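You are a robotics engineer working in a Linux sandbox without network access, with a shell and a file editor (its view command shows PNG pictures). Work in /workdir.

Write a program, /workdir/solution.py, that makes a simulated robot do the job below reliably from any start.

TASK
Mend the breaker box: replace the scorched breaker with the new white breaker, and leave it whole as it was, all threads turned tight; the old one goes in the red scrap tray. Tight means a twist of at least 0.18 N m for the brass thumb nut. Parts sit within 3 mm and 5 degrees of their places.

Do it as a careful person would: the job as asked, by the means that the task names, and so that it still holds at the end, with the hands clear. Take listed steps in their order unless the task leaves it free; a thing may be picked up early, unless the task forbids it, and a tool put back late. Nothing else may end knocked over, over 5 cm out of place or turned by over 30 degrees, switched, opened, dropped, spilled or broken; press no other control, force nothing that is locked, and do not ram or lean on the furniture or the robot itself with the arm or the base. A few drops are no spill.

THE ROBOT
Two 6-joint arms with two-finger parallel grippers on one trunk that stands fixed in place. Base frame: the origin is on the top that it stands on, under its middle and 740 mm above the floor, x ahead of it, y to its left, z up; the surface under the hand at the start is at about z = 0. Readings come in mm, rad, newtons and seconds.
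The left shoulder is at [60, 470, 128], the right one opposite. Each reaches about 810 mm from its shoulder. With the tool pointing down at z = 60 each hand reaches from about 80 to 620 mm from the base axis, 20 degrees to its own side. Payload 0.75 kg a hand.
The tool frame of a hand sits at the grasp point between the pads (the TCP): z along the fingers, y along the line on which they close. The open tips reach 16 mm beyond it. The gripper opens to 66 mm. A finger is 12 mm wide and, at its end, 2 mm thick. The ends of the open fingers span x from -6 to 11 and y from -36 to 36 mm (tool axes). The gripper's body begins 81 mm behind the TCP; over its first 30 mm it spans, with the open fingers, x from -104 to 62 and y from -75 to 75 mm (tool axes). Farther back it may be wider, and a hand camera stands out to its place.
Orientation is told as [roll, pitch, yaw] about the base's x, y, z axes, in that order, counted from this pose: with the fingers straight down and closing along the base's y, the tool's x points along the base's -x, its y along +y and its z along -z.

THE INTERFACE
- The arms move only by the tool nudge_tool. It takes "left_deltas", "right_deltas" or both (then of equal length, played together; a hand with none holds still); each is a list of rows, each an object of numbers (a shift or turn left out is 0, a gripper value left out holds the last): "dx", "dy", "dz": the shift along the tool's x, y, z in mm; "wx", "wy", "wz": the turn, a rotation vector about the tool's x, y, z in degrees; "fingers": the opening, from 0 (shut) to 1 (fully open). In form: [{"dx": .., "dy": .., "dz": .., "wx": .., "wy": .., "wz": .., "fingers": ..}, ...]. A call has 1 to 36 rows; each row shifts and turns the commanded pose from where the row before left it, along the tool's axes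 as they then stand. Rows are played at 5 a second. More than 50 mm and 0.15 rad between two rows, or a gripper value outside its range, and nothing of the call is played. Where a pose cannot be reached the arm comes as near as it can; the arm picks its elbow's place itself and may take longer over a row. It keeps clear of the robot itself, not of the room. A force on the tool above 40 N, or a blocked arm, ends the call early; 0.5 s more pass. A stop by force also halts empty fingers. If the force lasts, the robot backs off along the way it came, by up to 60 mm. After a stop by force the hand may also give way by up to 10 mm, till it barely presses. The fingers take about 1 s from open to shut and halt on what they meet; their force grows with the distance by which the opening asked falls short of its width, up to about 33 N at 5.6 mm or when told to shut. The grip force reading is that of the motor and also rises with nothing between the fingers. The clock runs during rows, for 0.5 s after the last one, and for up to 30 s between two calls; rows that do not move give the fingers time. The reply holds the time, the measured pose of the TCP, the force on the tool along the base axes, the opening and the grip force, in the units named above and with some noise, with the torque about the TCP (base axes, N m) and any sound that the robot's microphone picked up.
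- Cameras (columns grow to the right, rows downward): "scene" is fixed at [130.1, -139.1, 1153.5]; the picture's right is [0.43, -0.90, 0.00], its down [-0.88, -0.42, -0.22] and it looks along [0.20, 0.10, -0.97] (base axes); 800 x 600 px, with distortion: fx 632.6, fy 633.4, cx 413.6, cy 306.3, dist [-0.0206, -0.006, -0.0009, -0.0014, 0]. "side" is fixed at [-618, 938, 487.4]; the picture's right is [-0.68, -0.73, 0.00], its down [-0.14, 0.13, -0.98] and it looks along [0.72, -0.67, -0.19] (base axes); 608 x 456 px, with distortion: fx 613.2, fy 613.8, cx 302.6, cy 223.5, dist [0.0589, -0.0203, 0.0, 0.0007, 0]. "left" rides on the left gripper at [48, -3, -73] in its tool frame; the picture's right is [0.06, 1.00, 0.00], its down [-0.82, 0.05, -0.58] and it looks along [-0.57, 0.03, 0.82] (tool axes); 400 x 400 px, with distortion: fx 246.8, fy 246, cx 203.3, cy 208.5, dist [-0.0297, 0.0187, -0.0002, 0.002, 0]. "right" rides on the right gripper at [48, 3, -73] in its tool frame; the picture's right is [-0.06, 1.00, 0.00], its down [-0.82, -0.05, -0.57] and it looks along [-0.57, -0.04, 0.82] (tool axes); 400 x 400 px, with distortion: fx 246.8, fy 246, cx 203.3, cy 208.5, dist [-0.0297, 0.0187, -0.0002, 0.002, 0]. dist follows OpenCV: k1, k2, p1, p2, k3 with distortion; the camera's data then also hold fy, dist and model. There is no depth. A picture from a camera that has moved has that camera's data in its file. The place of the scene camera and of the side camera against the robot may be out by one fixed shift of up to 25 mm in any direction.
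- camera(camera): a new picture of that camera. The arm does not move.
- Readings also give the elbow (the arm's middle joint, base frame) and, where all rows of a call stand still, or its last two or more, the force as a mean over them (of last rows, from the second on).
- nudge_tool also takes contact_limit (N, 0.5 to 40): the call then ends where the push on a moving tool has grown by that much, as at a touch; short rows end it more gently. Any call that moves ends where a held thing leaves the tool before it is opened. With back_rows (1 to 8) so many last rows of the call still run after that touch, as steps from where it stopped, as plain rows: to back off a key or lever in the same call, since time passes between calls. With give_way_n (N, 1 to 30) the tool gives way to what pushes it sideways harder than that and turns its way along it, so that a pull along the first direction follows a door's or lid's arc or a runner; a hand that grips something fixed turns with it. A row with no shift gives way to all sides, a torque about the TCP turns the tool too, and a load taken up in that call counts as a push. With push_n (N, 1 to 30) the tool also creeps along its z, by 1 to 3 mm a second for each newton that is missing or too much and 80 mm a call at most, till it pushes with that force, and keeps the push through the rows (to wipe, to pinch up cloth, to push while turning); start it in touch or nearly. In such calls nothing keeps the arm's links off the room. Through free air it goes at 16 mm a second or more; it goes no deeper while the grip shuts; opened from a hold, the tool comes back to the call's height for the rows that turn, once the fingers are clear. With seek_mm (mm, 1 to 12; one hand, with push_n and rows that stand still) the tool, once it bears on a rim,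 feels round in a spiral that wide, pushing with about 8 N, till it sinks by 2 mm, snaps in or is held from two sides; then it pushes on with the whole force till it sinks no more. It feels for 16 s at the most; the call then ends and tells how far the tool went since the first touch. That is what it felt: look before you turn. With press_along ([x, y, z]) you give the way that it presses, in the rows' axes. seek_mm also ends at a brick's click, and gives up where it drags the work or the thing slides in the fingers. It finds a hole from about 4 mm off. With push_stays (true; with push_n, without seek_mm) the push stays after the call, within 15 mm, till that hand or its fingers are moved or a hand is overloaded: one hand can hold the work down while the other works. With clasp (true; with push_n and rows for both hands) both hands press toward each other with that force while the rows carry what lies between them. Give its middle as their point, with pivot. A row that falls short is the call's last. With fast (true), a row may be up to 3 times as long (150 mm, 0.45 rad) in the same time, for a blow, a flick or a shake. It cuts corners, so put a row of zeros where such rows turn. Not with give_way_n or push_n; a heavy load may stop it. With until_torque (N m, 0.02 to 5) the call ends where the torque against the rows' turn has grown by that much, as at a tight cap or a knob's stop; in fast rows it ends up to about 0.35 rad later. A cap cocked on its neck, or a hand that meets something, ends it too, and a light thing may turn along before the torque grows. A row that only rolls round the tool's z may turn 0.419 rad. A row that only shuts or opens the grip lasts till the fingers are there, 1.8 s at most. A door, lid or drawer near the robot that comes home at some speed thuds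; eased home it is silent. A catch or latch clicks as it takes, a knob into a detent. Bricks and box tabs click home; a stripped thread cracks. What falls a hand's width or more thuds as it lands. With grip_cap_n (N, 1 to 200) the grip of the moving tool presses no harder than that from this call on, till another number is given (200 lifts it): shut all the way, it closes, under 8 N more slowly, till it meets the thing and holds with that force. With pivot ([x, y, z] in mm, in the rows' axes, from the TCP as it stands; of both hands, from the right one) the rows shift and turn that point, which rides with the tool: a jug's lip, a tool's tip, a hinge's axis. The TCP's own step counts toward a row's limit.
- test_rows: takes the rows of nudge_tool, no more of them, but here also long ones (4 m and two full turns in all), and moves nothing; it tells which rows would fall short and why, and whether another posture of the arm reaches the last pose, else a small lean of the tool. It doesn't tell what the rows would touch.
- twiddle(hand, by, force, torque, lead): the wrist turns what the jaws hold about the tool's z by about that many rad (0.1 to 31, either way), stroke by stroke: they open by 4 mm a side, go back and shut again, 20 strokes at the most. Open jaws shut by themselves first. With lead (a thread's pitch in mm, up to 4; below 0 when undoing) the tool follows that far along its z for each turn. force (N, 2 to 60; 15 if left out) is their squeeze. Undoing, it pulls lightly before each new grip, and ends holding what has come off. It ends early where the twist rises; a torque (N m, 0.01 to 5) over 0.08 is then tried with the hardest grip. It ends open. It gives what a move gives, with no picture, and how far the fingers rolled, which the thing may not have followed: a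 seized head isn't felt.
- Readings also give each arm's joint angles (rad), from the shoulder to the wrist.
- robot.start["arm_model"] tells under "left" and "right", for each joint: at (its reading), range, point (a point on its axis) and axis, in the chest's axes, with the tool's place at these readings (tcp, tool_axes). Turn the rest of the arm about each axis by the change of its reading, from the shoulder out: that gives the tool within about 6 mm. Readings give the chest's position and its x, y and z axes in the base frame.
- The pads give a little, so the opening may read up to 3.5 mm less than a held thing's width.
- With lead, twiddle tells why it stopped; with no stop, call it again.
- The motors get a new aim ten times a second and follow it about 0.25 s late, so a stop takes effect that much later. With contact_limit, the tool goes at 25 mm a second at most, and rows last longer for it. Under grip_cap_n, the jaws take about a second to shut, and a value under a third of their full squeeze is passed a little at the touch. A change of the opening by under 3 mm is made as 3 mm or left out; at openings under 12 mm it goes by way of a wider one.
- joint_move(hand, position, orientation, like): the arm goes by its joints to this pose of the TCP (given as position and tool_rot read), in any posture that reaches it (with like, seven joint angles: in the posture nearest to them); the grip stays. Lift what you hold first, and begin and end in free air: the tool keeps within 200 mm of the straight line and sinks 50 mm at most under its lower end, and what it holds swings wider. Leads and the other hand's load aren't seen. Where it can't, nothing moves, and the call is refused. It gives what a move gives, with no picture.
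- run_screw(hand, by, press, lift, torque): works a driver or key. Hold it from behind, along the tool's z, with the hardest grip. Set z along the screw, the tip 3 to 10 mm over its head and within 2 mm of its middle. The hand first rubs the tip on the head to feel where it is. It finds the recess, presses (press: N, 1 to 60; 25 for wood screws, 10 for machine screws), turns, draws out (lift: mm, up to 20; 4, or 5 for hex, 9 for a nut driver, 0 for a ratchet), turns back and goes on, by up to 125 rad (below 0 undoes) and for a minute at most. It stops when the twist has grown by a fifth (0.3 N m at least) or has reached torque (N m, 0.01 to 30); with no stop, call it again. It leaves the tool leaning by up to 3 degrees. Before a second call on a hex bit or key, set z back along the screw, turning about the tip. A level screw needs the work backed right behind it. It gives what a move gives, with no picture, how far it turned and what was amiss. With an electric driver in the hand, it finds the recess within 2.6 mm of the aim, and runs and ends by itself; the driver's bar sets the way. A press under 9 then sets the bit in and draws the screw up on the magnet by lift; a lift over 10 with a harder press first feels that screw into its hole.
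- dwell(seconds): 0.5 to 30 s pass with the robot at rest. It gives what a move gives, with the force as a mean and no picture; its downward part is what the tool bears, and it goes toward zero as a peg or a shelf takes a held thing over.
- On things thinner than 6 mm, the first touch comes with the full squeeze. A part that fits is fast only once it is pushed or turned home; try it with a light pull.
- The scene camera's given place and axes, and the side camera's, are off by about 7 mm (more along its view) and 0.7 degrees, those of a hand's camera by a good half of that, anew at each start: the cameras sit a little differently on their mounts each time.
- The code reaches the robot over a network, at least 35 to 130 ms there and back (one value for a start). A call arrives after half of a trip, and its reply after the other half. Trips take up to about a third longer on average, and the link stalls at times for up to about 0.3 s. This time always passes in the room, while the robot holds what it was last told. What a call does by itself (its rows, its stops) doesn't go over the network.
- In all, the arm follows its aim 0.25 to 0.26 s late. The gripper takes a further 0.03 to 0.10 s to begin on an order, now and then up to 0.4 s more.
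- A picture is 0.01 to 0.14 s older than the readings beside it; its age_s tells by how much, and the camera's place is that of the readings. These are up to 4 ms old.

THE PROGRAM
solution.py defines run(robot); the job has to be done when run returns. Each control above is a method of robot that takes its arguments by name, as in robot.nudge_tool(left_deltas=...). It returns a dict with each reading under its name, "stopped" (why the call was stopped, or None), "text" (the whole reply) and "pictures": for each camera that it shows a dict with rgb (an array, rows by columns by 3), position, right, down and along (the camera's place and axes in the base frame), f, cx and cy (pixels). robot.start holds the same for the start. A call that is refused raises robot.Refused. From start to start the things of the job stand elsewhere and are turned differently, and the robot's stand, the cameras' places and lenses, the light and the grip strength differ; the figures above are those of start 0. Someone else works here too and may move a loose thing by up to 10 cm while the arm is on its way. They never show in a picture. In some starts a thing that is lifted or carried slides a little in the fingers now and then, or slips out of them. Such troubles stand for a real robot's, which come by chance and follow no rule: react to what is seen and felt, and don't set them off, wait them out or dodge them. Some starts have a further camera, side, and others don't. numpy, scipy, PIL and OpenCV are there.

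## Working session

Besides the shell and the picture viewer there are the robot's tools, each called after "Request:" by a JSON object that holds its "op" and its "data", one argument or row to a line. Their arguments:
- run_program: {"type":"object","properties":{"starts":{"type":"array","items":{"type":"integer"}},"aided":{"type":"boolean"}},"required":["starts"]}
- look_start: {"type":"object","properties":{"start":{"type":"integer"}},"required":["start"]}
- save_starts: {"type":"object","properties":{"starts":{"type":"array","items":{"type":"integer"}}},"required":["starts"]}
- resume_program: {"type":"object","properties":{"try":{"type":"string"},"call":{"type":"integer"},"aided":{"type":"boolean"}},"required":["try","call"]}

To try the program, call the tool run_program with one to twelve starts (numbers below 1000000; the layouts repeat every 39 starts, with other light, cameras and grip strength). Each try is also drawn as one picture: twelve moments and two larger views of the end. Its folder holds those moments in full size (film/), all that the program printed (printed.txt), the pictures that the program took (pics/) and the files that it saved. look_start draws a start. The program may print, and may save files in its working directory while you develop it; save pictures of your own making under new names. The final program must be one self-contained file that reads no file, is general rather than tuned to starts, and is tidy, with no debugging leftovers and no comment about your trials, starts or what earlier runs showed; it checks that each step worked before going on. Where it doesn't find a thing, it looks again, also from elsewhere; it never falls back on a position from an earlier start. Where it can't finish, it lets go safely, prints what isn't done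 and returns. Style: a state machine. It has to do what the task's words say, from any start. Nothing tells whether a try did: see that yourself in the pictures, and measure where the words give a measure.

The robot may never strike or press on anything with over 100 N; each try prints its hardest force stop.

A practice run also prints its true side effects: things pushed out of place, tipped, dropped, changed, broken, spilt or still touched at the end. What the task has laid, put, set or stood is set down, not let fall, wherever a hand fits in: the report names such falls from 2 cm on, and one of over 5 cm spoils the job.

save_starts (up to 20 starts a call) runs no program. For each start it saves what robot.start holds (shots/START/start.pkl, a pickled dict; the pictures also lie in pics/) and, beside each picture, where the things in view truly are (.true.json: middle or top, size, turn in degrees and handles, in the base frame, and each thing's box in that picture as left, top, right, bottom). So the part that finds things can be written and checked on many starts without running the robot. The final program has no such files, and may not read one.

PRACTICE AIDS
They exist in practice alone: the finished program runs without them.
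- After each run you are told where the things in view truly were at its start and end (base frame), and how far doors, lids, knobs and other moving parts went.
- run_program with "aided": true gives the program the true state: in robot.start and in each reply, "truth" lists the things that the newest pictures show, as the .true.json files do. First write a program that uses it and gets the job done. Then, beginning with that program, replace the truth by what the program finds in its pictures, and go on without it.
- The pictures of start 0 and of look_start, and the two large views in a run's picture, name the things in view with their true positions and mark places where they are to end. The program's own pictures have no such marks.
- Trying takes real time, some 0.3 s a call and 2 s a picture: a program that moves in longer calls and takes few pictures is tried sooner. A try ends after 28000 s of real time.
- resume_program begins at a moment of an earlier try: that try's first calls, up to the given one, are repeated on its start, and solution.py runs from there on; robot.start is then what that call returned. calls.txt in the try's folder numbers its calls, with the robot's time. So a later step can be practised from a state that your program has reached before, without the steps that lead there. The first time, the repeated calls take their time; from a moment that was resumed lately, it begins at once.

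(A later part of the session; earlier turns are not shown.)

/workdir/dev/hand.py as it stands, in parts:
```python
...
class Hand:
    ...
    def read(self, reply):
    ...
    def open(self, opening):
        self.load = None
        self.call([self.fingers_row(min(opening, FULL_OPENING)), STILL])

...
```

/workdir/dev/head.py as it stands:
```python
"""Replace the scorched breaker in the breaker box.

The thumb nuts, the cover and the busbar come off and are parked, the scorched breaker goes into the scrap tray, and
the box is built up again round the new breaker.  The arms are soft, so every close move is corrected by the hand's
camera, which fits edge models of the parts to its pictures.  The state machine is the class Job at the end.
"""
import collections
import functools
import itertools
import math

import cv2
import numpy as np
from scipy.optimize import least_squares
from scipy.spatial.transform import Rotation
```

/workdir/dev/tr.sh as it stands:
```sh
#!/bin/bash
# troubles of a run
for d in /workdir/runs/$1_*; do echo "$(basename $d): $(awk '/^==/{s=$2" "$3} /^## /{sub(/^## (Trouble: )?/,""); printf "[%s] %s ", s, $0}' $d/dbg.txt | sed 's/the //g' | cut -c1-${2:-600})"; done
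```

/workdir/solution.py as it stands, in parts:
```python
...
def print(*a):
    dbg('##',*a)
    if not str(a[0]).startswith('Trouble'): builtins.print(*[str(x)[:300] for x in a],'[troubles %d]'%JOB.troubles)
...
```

```bash
cd /workdir; for f in head geom vis hand parts job; do cp dev/$f.py dev/old/${f}_034.py; done; dev/tr.sh 034 300 | grep -v "^[0-9a-z_]*: \[report"; cat tmp/p2.out | cut -c1-200; cat dev/vis.py
```

```text
034_start125: [take:left 634] left thumb nut is not where it was. [report: 823] The breaker box is mended. 
034_start129: [insert:cover 395] cover does not go into its place. [report: 840] The breaker box is mended. 
034_start134: [lift:new 286] right hand was stopped: stopped in row 7 (right hand): held thing left tool; commanded pose is now measured one. [report: 913] The breaker box is mended. 
busbar 110 at [122   3   0] yaw -57: the busbar cannot be gripped as it lies
('new', 0) 000000000000
('new', 1) 222121221122
('new', 2) 122221221112
('new', 3) 111111111121
('new', 4) 111111111111
('busbar', 0) 000000100000
('busbar', 1) 121211112112
('busbar', 2) 101011111121
('busbar', 3) 232322232222
('busbar', 4) 221221222292
# --------------------------------------------------------------------------
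# Seeing: colours tell where a thing may be, its edges tell how it lies.
# --------------------------------------------------------------------------
TEAL, TABLE = (75, 110, 113), (186, 169, 145)          # the board and the table top


class Solid:
    """A rigid thing of blocks (x0, x1, y0, y1, z0, z1, colour) and upright drums (x, y, r, z0, z1, colour).

    If only some of its edges are sharp in a picture, sharp(x, y, z) tells their points.  Its creases may not show at all.
    The points on the wall of a wide drum have a bulge, their normal: they are edges only where the view grazes them.
    """

    def __init__(self, blocks=(), drums=(), sharp=None, creases=True):
        self.drums = list(drums)
        self.low = np.array([block[0:6:2] for block in blocks], float).reshape(-1, 3)
        self.high = np.array([block[1:6:2] for block in blocks], float).reshape(-1, 3)
        self.colours = np.array([piece[-1] for piece in (*blocks, *drums)], float)
        self.hulls, points, tangents = [], [], []
        for low, high in zip(self.low, self.high):
            self.hulls.append(lattice(*zip(low, high)))
            for axis, length in enumerate(high - low):
                count = int(length / min(3.0, 1.0 + length / 12)) if length > 2.5 else 0
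                for corner in ((0, 0), (0, 1), (1, 0), (1, 1)):
                    edge = np.tile(np.where(np.insert(corner, axis, 0), high, low), (count, 1))
                    edge[:, axis] += length * (np.arange(count) + 0.5) / max(count, 1)
                    points.append(edge)
                    tangents.append(np.tile(np.eye(3)[axis], (count, 1)))
        bulges = [np.zeros_like(edge) for edge in points]
        for x, y, radius, z0, z1, _ in drums:
            angle = np.linspace(0, 2 * math.pi, 48 if radius > 5.5 else 24 if radius > 2.7 else 12, endpoint=False)
            ring = np.c_[np.cos(angle), np.sin(angle), np.zeros(len(angle))]
            for z in (z0, z1, *np.linspace(z0, z1, 7)[1:-1])[:7 if radius > 5.5 else 2]:
                points.append((x, y, z) + radius * ring)
                tangents.append(np.cross((0, 0, 1), ring) if z in (z0, z1) else np.tile((0, 0, 1), (len(ring), 1)))
                bulges.append(ring * (z not in (z0, z1)))
            self.hulls.append(np.vstack([(x, y, z) + radius * ring for z in (z0, z1)]))
        kept = [sharp is None or sharp(*point) for point in np.vstack(points)]
        self.points, self.tangents, self.bulges = (np.vstack(each)[kept] for each in (points, tangents, bulges))
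        self.creases = np.full(len(self.points), creases)

    def cast(self, eye, rays):
        """For each ray: its parameter at the first hit (inf for none), and the colour and the normal there."""
        rays = np.where(np.abs(rays) < 1e-9, 1e-9, rays)
        one, other = (self.low - eye) / rays[:, None], (self.high - eye) / rays[:, None]
        enter, leave = np.minimum(one, other), np.maximum(one, other).min(2)
        normals, enter = [-np.eye(3)[enter.argmax(2)] * np.sign(rays)[:, None]], enter.max(2)
        hits = [np.where((enter < leave) & (enter > 0), enter, np.inf)]
        for x, y, radius, z0, z1, _ in self.drums:
            offset = eye[:2] - (x, y)
            a, b = (rays[:, :2] ** 2).sum(1), rays[:, :2] @ offset
            square = b * b - a * (offset @ offset - radius ** 2)
            root = np.sqrt(np.maximum(square, 0))
            one, other = (z0 - eye[2]) / rays[:, 2], (z1 - eye[2]) / rays[:, 2]
            cap, wall = np.minimum(one, other), (-b - root) / a
            enter, leave = np.maximum(cap, wall), np.minimum(np.maximum(one, other), (-b + root) / a)
            hits.append(np.where((square > 0) & (enter < leave) & (enter > 0), enter, np.inf)[:, None])
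            outward = np.c_[unit(offset + wall[:, None] * rays[:, :2]), np.zeros(len(rays))]
            normals.append(np.where((cap > wall)[:, None], -np.sign(rays) * (0, 0, 1), outward)[:, None])
        hits = np.hstack(hits)
        row, first = np.arange(len(rays)), hits.argmin(1)
        return hits[row, first], self.colours[first], np.hstack(normals)[row, first]


class Group:
    """Several (solid, pose) that act as one solid."""

    def __init__(self, placed):
        self.placed = list(placed)

    def points(self):
        return np.vstack([apply(T, solid.points) for solid, T in self.placed])

    def tangents(self):
        return np.vstack([solid.tangents @ T[:3, :3].T for solid, T in self.placed])

    def bulges(self):
        return np.vstack([solid.bulges @ T[:3, :3].T for solid, T in self.placed])

    def creases(self):
        return np.concatenate([solid.creases for solid, _ in self.placed])

    def hulls(self):
        return [apply(T, hull) for solid, T in self.placed for hull in solid.hulls]

    def colours(self):
        return [colour for solid, _ in self.placed for colour in solid.colours]

    def cast(self, eye, rays):
        near, colour, normal = np.full(len(rays), np.inf), np.zeros((len(rays), 3)), np.zeros((len(rays), 3))
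        for solid, T in self.placed:
            hit, paint, facing = solid.cast(apply(inv(T), eye), rays @ T[:3, :3])
            nearer = hit < near
            near[nearer], colour[nearer], normal[nearer] = hit[nearer], paint[nearer], facing[nearer] @ T[:3, :3].T
        return near, colour, normal


def chroma(rgb):
    rgb = np.asarray(rgb, np.float32) + 8
    return np.log(rgb[..., 0::2] / rgb[..., 1:2])


def tinted(tints, colour, slack=0.0):
    """Which of these chromas pass for a colour; strong colours vary more."""
    wanted = chroma(colour)
    return np.linalg.norm(tints - wanted, axis=-1) < 0.075 + 0.3 * np.linalg.norm(wanted, axis=-1) + slack


class View:
    """One picture with the pose of its camera; free marks the pixels that the hand does not hide."""

    def __init__(self, picture, camera=None):
        self.smooth = cv2.GaussianBlur(picture["rgb"].astype(np.float32), (0, 0), 0.6)
        self.focal = np.array([picture["f"], picture.get("fy", picture["f"])])
        self.centre = np.array([picture["cx"], picture["cy"]])
        self.dist = np.array(picture.get("dist", np.zeros(5)), float)
        axes = Rotation.from_matrix(np.array([picture[k] for k in ("right", "down", "along")]).T).as_matrix()
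        self.camera = pose(picture["position"], axes) if camera is None else camera
        self.free = np.zeros(self.smooth.shape[:2], np.uint8)
        self.free[4:-4, 4:-4] = 1

    @property
    def eye(self):
        return self.camera[:3, 3]

    def project(self, points):
        local = apply(inv(self.camera), points)
        x, y = np.clip(local[:, :2] / np.maximum(local[:, 2:], 1.0), -2, 2).T
        k1, k2, p1, p2 = self.dist[:4]
        square = x * x + y * y
        gain = 1 + k1 * square + k2 * square ** 2
        bent = np.c_[x * gain + 2 * p1 * x * y + p2 * (square + 2 * x * x),
                     y * gain + 2 * p2 * x * y + p1 * (square + 2 * y * y)]
        return np.where(local[:, 2:] > 5, bent * self.focal + self.centre, -1000.0)

    def rays(self, pixels):
        matrix = np.array([[self.focal[0], 0, self.centre[0]], [0, self.focal[1], self.centre[1]], [0, 0, 1]])
        plane = cv2.undistortPoints(np.asarray(pixels, float).reshape(-1, 1, 2), matrix, self.dist).reshape(-1, 2)
        return np.c_[plane, np.ones(len(plane))] @ self.camera[:3, :3].T

    def pixels_per_mm(self, point):
        return self.focal[0] / np.linalg.norm(point - self.eye)

    def read(self, image, pixels):
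        """The values of an image of the picture's size; 0 outside of it."""
        column, row = np.round(pixels).astype(int).T
        inside = (column >= 0) & (row >= 0) & (column < image.shape[1]) & (row < image.shape[0])
        return image[row * inside, column * inside] * inside

    def shadow(self, hulls, margin=0):
        """The pixels that these convex hulls cover, and a margin round them."""
        covered = np.zeros_like(self.free)
        for hull in hulls:
            pixels = self.project(hull)
            pixels = pixels[pixels[:, 0] > -1000]
            if len(pixels) > 2:
                cv2.fillConvexPoly(covered, cv2.convexHull(np.round(pixels).astype(np.int32)), 1)
        return cv2.dilate(covered, np.ones((2 * margin + 1,) * 2, np.uint8)) > 0

    def balanced(self):
        """Chroma and brightness without the camera's cast and exposure, going by the board and the table."""
        tints, light = chroma(cv2.GaussianBlur(self.smooth, (0, 0), 0.8)), self.smooth.mean(2)
        usable = (self.free > 0) & (light > 40)
        counts = np.histogram2d(*tints[usable].T, bins=np.linspace(-0.81, 0.81, 82))[0]
        counts = np.sqrt(cv2.GaussianBlur(counts, (0, 0), 1.5))
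        casts = lattice(range(-10, 11), range(-10, 11)).astype(int)
        score = sum(weight * counts[tuple((casts + np.round(chroma(colour) / 0.02).astype(int) + 40).T)]
                    for colour, weight in ((TEAL, 1.0), (TABLE, 0.7), ((200, 200, 200), 0.4)))
        tints = tints - 0.02 * casts[(score * (1 - (casts ** 2).sum(1) / 500)).argmax()]
        gains = np.concatenate([light[usable & tinted(tints, colour)] / np.mean(colour) for colour in (TEAL, TABLE)])
        return tints, light / (np.percentile(gains, 65) if len(gains) else 1.0)

    def shows(self, colour, slack=0.0):
        tints, light = self.balanced
        return tinted(tints, colour, slack) & (light > np.mean(colour) * (0.62 if np.ptp(colour) < 20 else 0.3))

    def paint(self, colours):
        """How these colours of a model look in the view."""
        return colours

    def colours_at(self, pixels):
        pixels = pixels.astype(np.float32)
        return cv2.remap(self.smooth, pixels[..., 0], pixels[..., 1], cv2.INTER_LINEAR,
                         borderMode=cv2.BORDER_REPLICATE)

    def normals(self, points, tangents):
        pixels = self.project(points)
        along = unit(self.project(points + 0.1 * tangents) - pixels)
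        return pixels, along[:, ::-1] * (1, -1)

    def steps(self, pixels, normals, reach):
        """Across the edges: offsets along the normals, and the step in colour, in chroma and the brightness there."""
        offsets = np.arange(-reach - 2, reach + 2.01, 0.5)
        line = pixels[:, None] + offsets[:, None] * normals[:, None]
        along = (normals[:, ::-1] * (1, -1))[:, None]
        profile = sum(self.colours_at(line + k * along) for k in (-1.2, 0, 1.2)) / 3
        tints = chroma(profile)
        return offsets[3:-3], profile[:, 4:-2] - profile[:, 2:-4], tints[:, 6:] - tints[:, :-6], profile[:, 3:-3].mean(2)


class KeyedView(View):
    """A view in two tones: one colour where that shows, and the table's elsewhere."""

    def __init__(self, view, colour):
        self.__dict__.update(view.__dict__, colour=colour)
        self.smooth = cv2.GaussianBlur(np.where(view.shows(colour)[..., None], colour, TABLE).astype(np.float32), (0, 0), 1)

    def paint(self, colours):
        return np.where(tinted(chroma(colours), self.colour, 0.15)[..., None], self.colour, TABLE)


class Outline:
    """Those edge points of a solid that a view should show, with the colour step expected across each."""

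    def __init__(self, view, solid, T, others=(), most=2500):
        scene = Group([(solid, T), *others])
        points, tangents = apply(T, solid.points), solid.tangents @ T[:3, :3].T
        grazed = np.abs((solid.bulges @ T[:3, :3].T * unit(points - view.eye)).sum(1)) < 0.12
        index = np.flatnonzero(view.read(view.free, view.project(points)) & grazed)
        index = index[::len(index) // most + 1]
        rays = points[index] - view.eye
        index = index[scene.cast(view.eye, rays)[0] > 1 - 0.25 / np.linalg.norm(rays, axis=1)]
        rays = points[index] - view.eye
        distance = np.linalg.norm(rays, axis=1)
        across = np.cross(tangents[index], unit(rays))
        clear = np.linalg.norm(across, axis=1) > 0.3
        across = unit(across) * 1.3 * distance[:, None] / view.focal[0]
        near, colour, normal = map(np.array, zip(*(scene.cast(view.eye, rays + k * across) for k in (-1, 1))))
        colour[np.isinf(near)], normal[np.isinf(near)] = TABLE, (0, 0, 1)
        colour = view.paint(colour)
        step = colour[1] - colour[0]
        lit = np.diff(colour * (0.6 + 0.4 * np.maximum(normal[..., 2:], 0)), axis=0)[0]
        gap = np.ptp(np.minimum(near, 9), axis=0) * distance
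        creased = ((normal[0] * normal[1]).sum(1) < 0.7) | (gap > 12)
        keep = clear & ((np.linalg.norm(step, axis=1) > 45) | (creased & solid.creases[index]))
        index = index[keep]
        self.points, self.tangents = solid.points[index], solid.tangents[index]
        pixels, normals = view.normals(points[index], tangents[index])
        side = np.sign(((view.project(points[index] + across[keep]) - pixels) * normals).sum(1))
        self.sure = ((np.linalg.norm(lit, axis=1) > 60) & ((step * lit).sum(1) >= 0))[keep]
        self.step = unit(lit[keep]) * (side * self.sure)[:, None]
        self.tint = np.diff(chroma(colour), axis=0)[0][keep] * side[:, None]

    def place(self, view, T):
        return view.normals(apply(T, self.points), self.tangents @ T[:3, :3].T)

    def edges(self, view, T, reach):
        """Up to three picture edges near each point: pixels, normals, their offsets and their worth."""
        pixels, normals = self.place(view, T)
        offsets, steps, tints, brightness = view.steps(pixels, normals, reach)
        size = np.linalg.norm(steps, axis=2)
        agrees = (steps * self.step[:, None]).sum(2) / np.maximum(size, 1e-6)
        contrast = (self.tint ** 2).sum(1, keepdims=True)
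        gain = np.where(self.sure[:, None] & (contrast <= 0.3), np.clip(0.6 + agrees, 0, 1), 0.8) / (brightness + 40)
        before, here, after = size[:, :-2], size[:, 1:-1], size[:, 2:]
        worth = np.clip((here * gain[:, 1:-1] - 0.02) / 0.08, 0, 1) * ((here >= before) & (here > after))
        tinged = (tints[:, 1:-1] * self.tint[:, None]).sum(2) / np.maximum(contrast, 0.01)
        worth *= np.where(contrast > 0.3, np.clip(5 * tinged - 0.5, 0, 1), 1.0)
        best = np.argsort(-worth * (1 + here / 1000) * (1 - 0.3 * np.abs(offsets[1:-1]) / reach), axis=1)[:, :3]
        place = offsets[1:-1] + 0.25 * (before - after) / np.minimum(before - 2 * here + after, -1e-6)
        return pixels, normals, np.take_along_axis(place, best, 1), np.take_along_axis(worth, best, 1)


Fit = collections.namedtuple("Fit", "pose share count")   # count edge points were found, this share of those expected
NO_FIT = Fit(None, 0.0, 0)
PROBES = np.diag(spread(0.01, 0.005))


def merit(found):
    return found.share * found.count / (found.count + 25)


def overlap(view, solid, T, others, shown):
    """How well the pixels that a solid would cover agree with those of a mask near it, from 0 to 1."""
    near = view.shadow([apply(T, hull) for hull in solid.hulls], 12) & (view.free > 0)
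    if not near.any():
        return 0.0
    rays = view.rays(np.argwhere(near)[:, ::-1])
    covered = Group([(solid, T)]).cast(view.eye, rays)[0] < Group(others).cast(view.eye, rays)[0]
    return (covered & shown[near]).sum() / ((covered | shown[near]).sum() + 1)


def fit(view, solid, T, doubt, others=(), pivot=None, reaches=(8, 5, 3, 2)):
    """Refine the pose T of a solid, which is right within doubt: a twist about the pivot, or about itself."""
    pivot = T if pivot is None else pivot
    carried, twist = inv(pivot) @ T, np.zeros(6)
    for reach in reaches:
        outline = Outline(view, solid, T, others)
        if len(outline.points) < 10:
            return Fit(T, 0.0, 0)
        pixels, normals, offsets, worth = outline.edges(view, T, reach)

        def moved(v):
            return ((view.project(apply(pivot @ from_twist(v) @ carried, outline.points)) - pixels) * normals).sum(1)

        slope = np.stack([(moved(twist + probe) - moved(twist)) / probe.sum() for probe in PROBES], 1)
        for width in np.geomspace(0.6 * reach, max(0.2 * reach, 0.6), 5):
            misses = offsets - moved(twist)[:, None]
            weights = worth / (1 + (misses / width) ** 2) ** 2
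            row, choice = np.arange(len(misses)), weights.argmax(1)
            miss, weight = misses[row, choice], weights[row, choice] / (1.5 * width) ** 2
            normal = slope.T @ (slope * weight[:, None]) + np.diag(doubt ** -2.0)
            twist = twist + np.linalg.solve(normal, slope.T @ (weight * miss) - twist / doubt ** 2)
        T = pivot @ from_twist(twist) @ carried
    found = (np.abs(miss) < 0.9) & (worth[row, choice] > 0.1)
    return Fit(T, found.mean(), int(found.sum()))


def search(view, solid, guesses, reach, others, slack):
    """Slide guessed poses, turned wrong by up to slack degrees, over the picture by up to reach mm.

    Gives (score, pose, middle of its outline, shift in pixels) for each, the best first.
    """
    points = apply(guesses[0], solid.points)
    scale = view.pixels_per_mm(points.mean(0))
    coarse = np.clip(scale * np.linalg.norm(points.std(0)) * math.radians(slack) / 1.6, 1.0, 5.0)
    small = cv2.resize(cv2.GaussianBlur(view.smooth, (0, 0), coarse), None, fx=1 / coarse, fy=1 / coarse)
    free = cv2.resize(view.free.astype(np.float32), small.shape[1::-1], interpolation=cv2.INTER_AREA) > 0.99
    gain = (free / (small.mean(2) + 40))[..., None].astype(np.float32)
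    span = int(min(reach * scale, 130) / coarse) + 1
    slopes = [np.pad(cv2.Sobel(small, cv2.CV_32F, *order) * gain / 8, ((span + 1,) * 2, (span + 1,) * 2, (0, 0)))
              for order in ((1, 0), (0, 1))]
    results = []
    for T in guesses:
        outline = Outline(view, solid, T, others, most=600)
        if len(outline.points) < 10:
            continue
        pixels, normals = outline.place(view, T)
        score = np.zeros((2 * span + 1,) * 2, np.float32)
        for pixel, normal, sure, wanted in zip(pixels, normals.astype(np.float32), outline.sure, outline.step):
            column, row = np.round((pixel + 0.5) / coarse + 0.5).astype(int)
            window = np.s_[row:row + 2 * span + 1, column:column + 2 * span + 1]
            step = normal[0] * slopes[0][window] + normal[1] * slopes[1][window]
            score += np.clip(step @ wanted.astype(np.float32), -0.02, 0.05) if sure else 0.5 * np.minimum(np.abs(step).max(2), 0.05)
        shift = (np.array(np.unravel_index(score.argmax(), score.shape))[::-1] - span) * coarse
        results.append((score.max() / (len(pixels) + 20), T, apply(T, outline.points).mean(0), shift))
    return sorted(results, key=lambda result: -result[0])


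def align(view, solid, guesses, doubt, reach, others=(), pivot=None, slack=3.0, keep=2):
    """The best fit that begins from any of the guesses, each slid, as far as the doubt allows, to where it matches."""
    best = Fit(guesses[0], 0.0, 0)
    for _, T, middle, shift in search(view, solid, guesses, reach, others, slack)[:keep]:
        about = T if pivot is None else pivot
        local, twist = apply(inv(about), [middle]), np.zeros(6)
        wanted = view.project([middle])[0] + shift
        for _ in range(3):
            at = np.array([view.project(apply(about @ from_twist(twist + v), local))[0] for v in (np.zeros(6), *PROBES)])
            slope = ((at[1:] - at[0]) / PROBES.sum(1)[:, None]).T * doubt
            twist = twist + doubt * (slope.T @ np.linalg.solve(slope @ slope.T + 9 * np.eye(2), wanted - at[0]))
        T = about @ from_twist(twist) @ inv(about) @ T
        found = fit(view, solid, T, doubt, others, pivot, (12, 8, 5, 3, 2))
        best = max(best, fit(view, solid, found.pose, doubt, others, pivot, (4, 2)), key=merit)
    return best


def track(view, solid, T, doubt, reach, others=(), pivot=None, turns=((0, 0, 0),), drops=(0,), enough=0.7):
    """Fit a solid near T; if too small a share of it fits, also try it turned, dropped and slid by up to reach mm."""
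    near = fit(view, solid, T, doubt, others, pivot)
    if near.share > enough:
        return near
    about = T if pivot is None else pivot
    guesses = [raised(about @ turned(*each) @ inv(about) @ T, -drop) for each in turns for drop in drops]
    far = align(view, solid, guesses, doubt, reach, others, pivot, keep=1 + len(drops))
    return far if merit(far) > merit(near) + 0.06 else near


def track_lean(view, solid, T, doubt, reach, others, pivot, leans=(), drops=(0,)):
    """Fit a slim thing of one colour; its edges look much alike at other leans about the pivot's y, so these must fit far better."""
    keyed, fits = KeyedView(view, solid.colours[0]), []
    for lean in (0, *leans):
        guesses = [raised(pivot @ turned(y=lean) @ inv(pivot) @ T, -drop) for drop in drops]
        rough = align(keyed, solid, guesses, doubt, reach, others, pivot).pose
        fits.append(fit(view, solid, rough, doubt, others, rough @ inv(T) @ pivot, (3, 2)))
    best = max(fits, key=lambda found: found.share * (found.count > 30))
    return best if best.share > fits[0].share + 0.14 else fits[0]
```

```bash
cd /workdir; cat > dev/final.sh <<'E'
#!/bin/bash
cd /workdir; (cat dev/head.py dev/geom.py; echo; echo; cat dev/vis.py; echo; echo; cat dev/hand.py; echo; echo; cat dev/parts.py; echo; echo; cat dev/job.py) > solution.py; python3 -m py_compile solution.py
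E
chmod +x dev/final.sh; dev/final.sh; wc solution.py; python3 - <<'E'
import ast,re,collections
src=open('/workdir/solution.py').read(); t=ast.parse(src)
names=set()
for n in ast.walk(t):
    if isinstance(n,(ast.FunctionDef,ast.ClassDef)): names.add(n.name)
    if isinstance(n,ast.Name) and isinstance(n.ctx,ast.Store): names.add(n.id)
    if isinstance(n,ast.Attribute) and isinstance(n.ctx,ast.Store): names.add(n.attr)
for n in sorted(names):
    if len(re.findall(r'\b'+n+r'\b',src))<2: print('unused',n)
print(max(map(len,src.splitlines())), sum(len(l)>125 for l in src.splitlines()))
print(re.findall(r'open\(|truth|pickle',src))
E
grep -n "\n\n\n\n" solution.py | head -3; sed -n 12,22p solution.py
```

```text
  1961  12001 100986 solution.py
unused run
133 12
['open(', 'open(', 'open(', 'open(', 'open(', 'open(', 'open(', 'open(', 'open(', 'open(', 'open(', 'open(', 'open(', 'open(']
import cv2
import numpy as np
from scipy.optimize import least_squares
from scipy.spatial.transform import Rotation

# --------------------------------------------------------------------------
# Poses are 4 x 4 matrices in mm.  A twist is [shift, rotation vector].
# --------------------------------------------------------------------------
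TOOL_DOWN = np.diag([-1.0, 1.0, -1.0])
inv = np.linalg.inv
grep: warning: stray \ before n
grep: warning: stray \ before n
grep: warning: stray \ before n
grep: warning: stray \ before n
```

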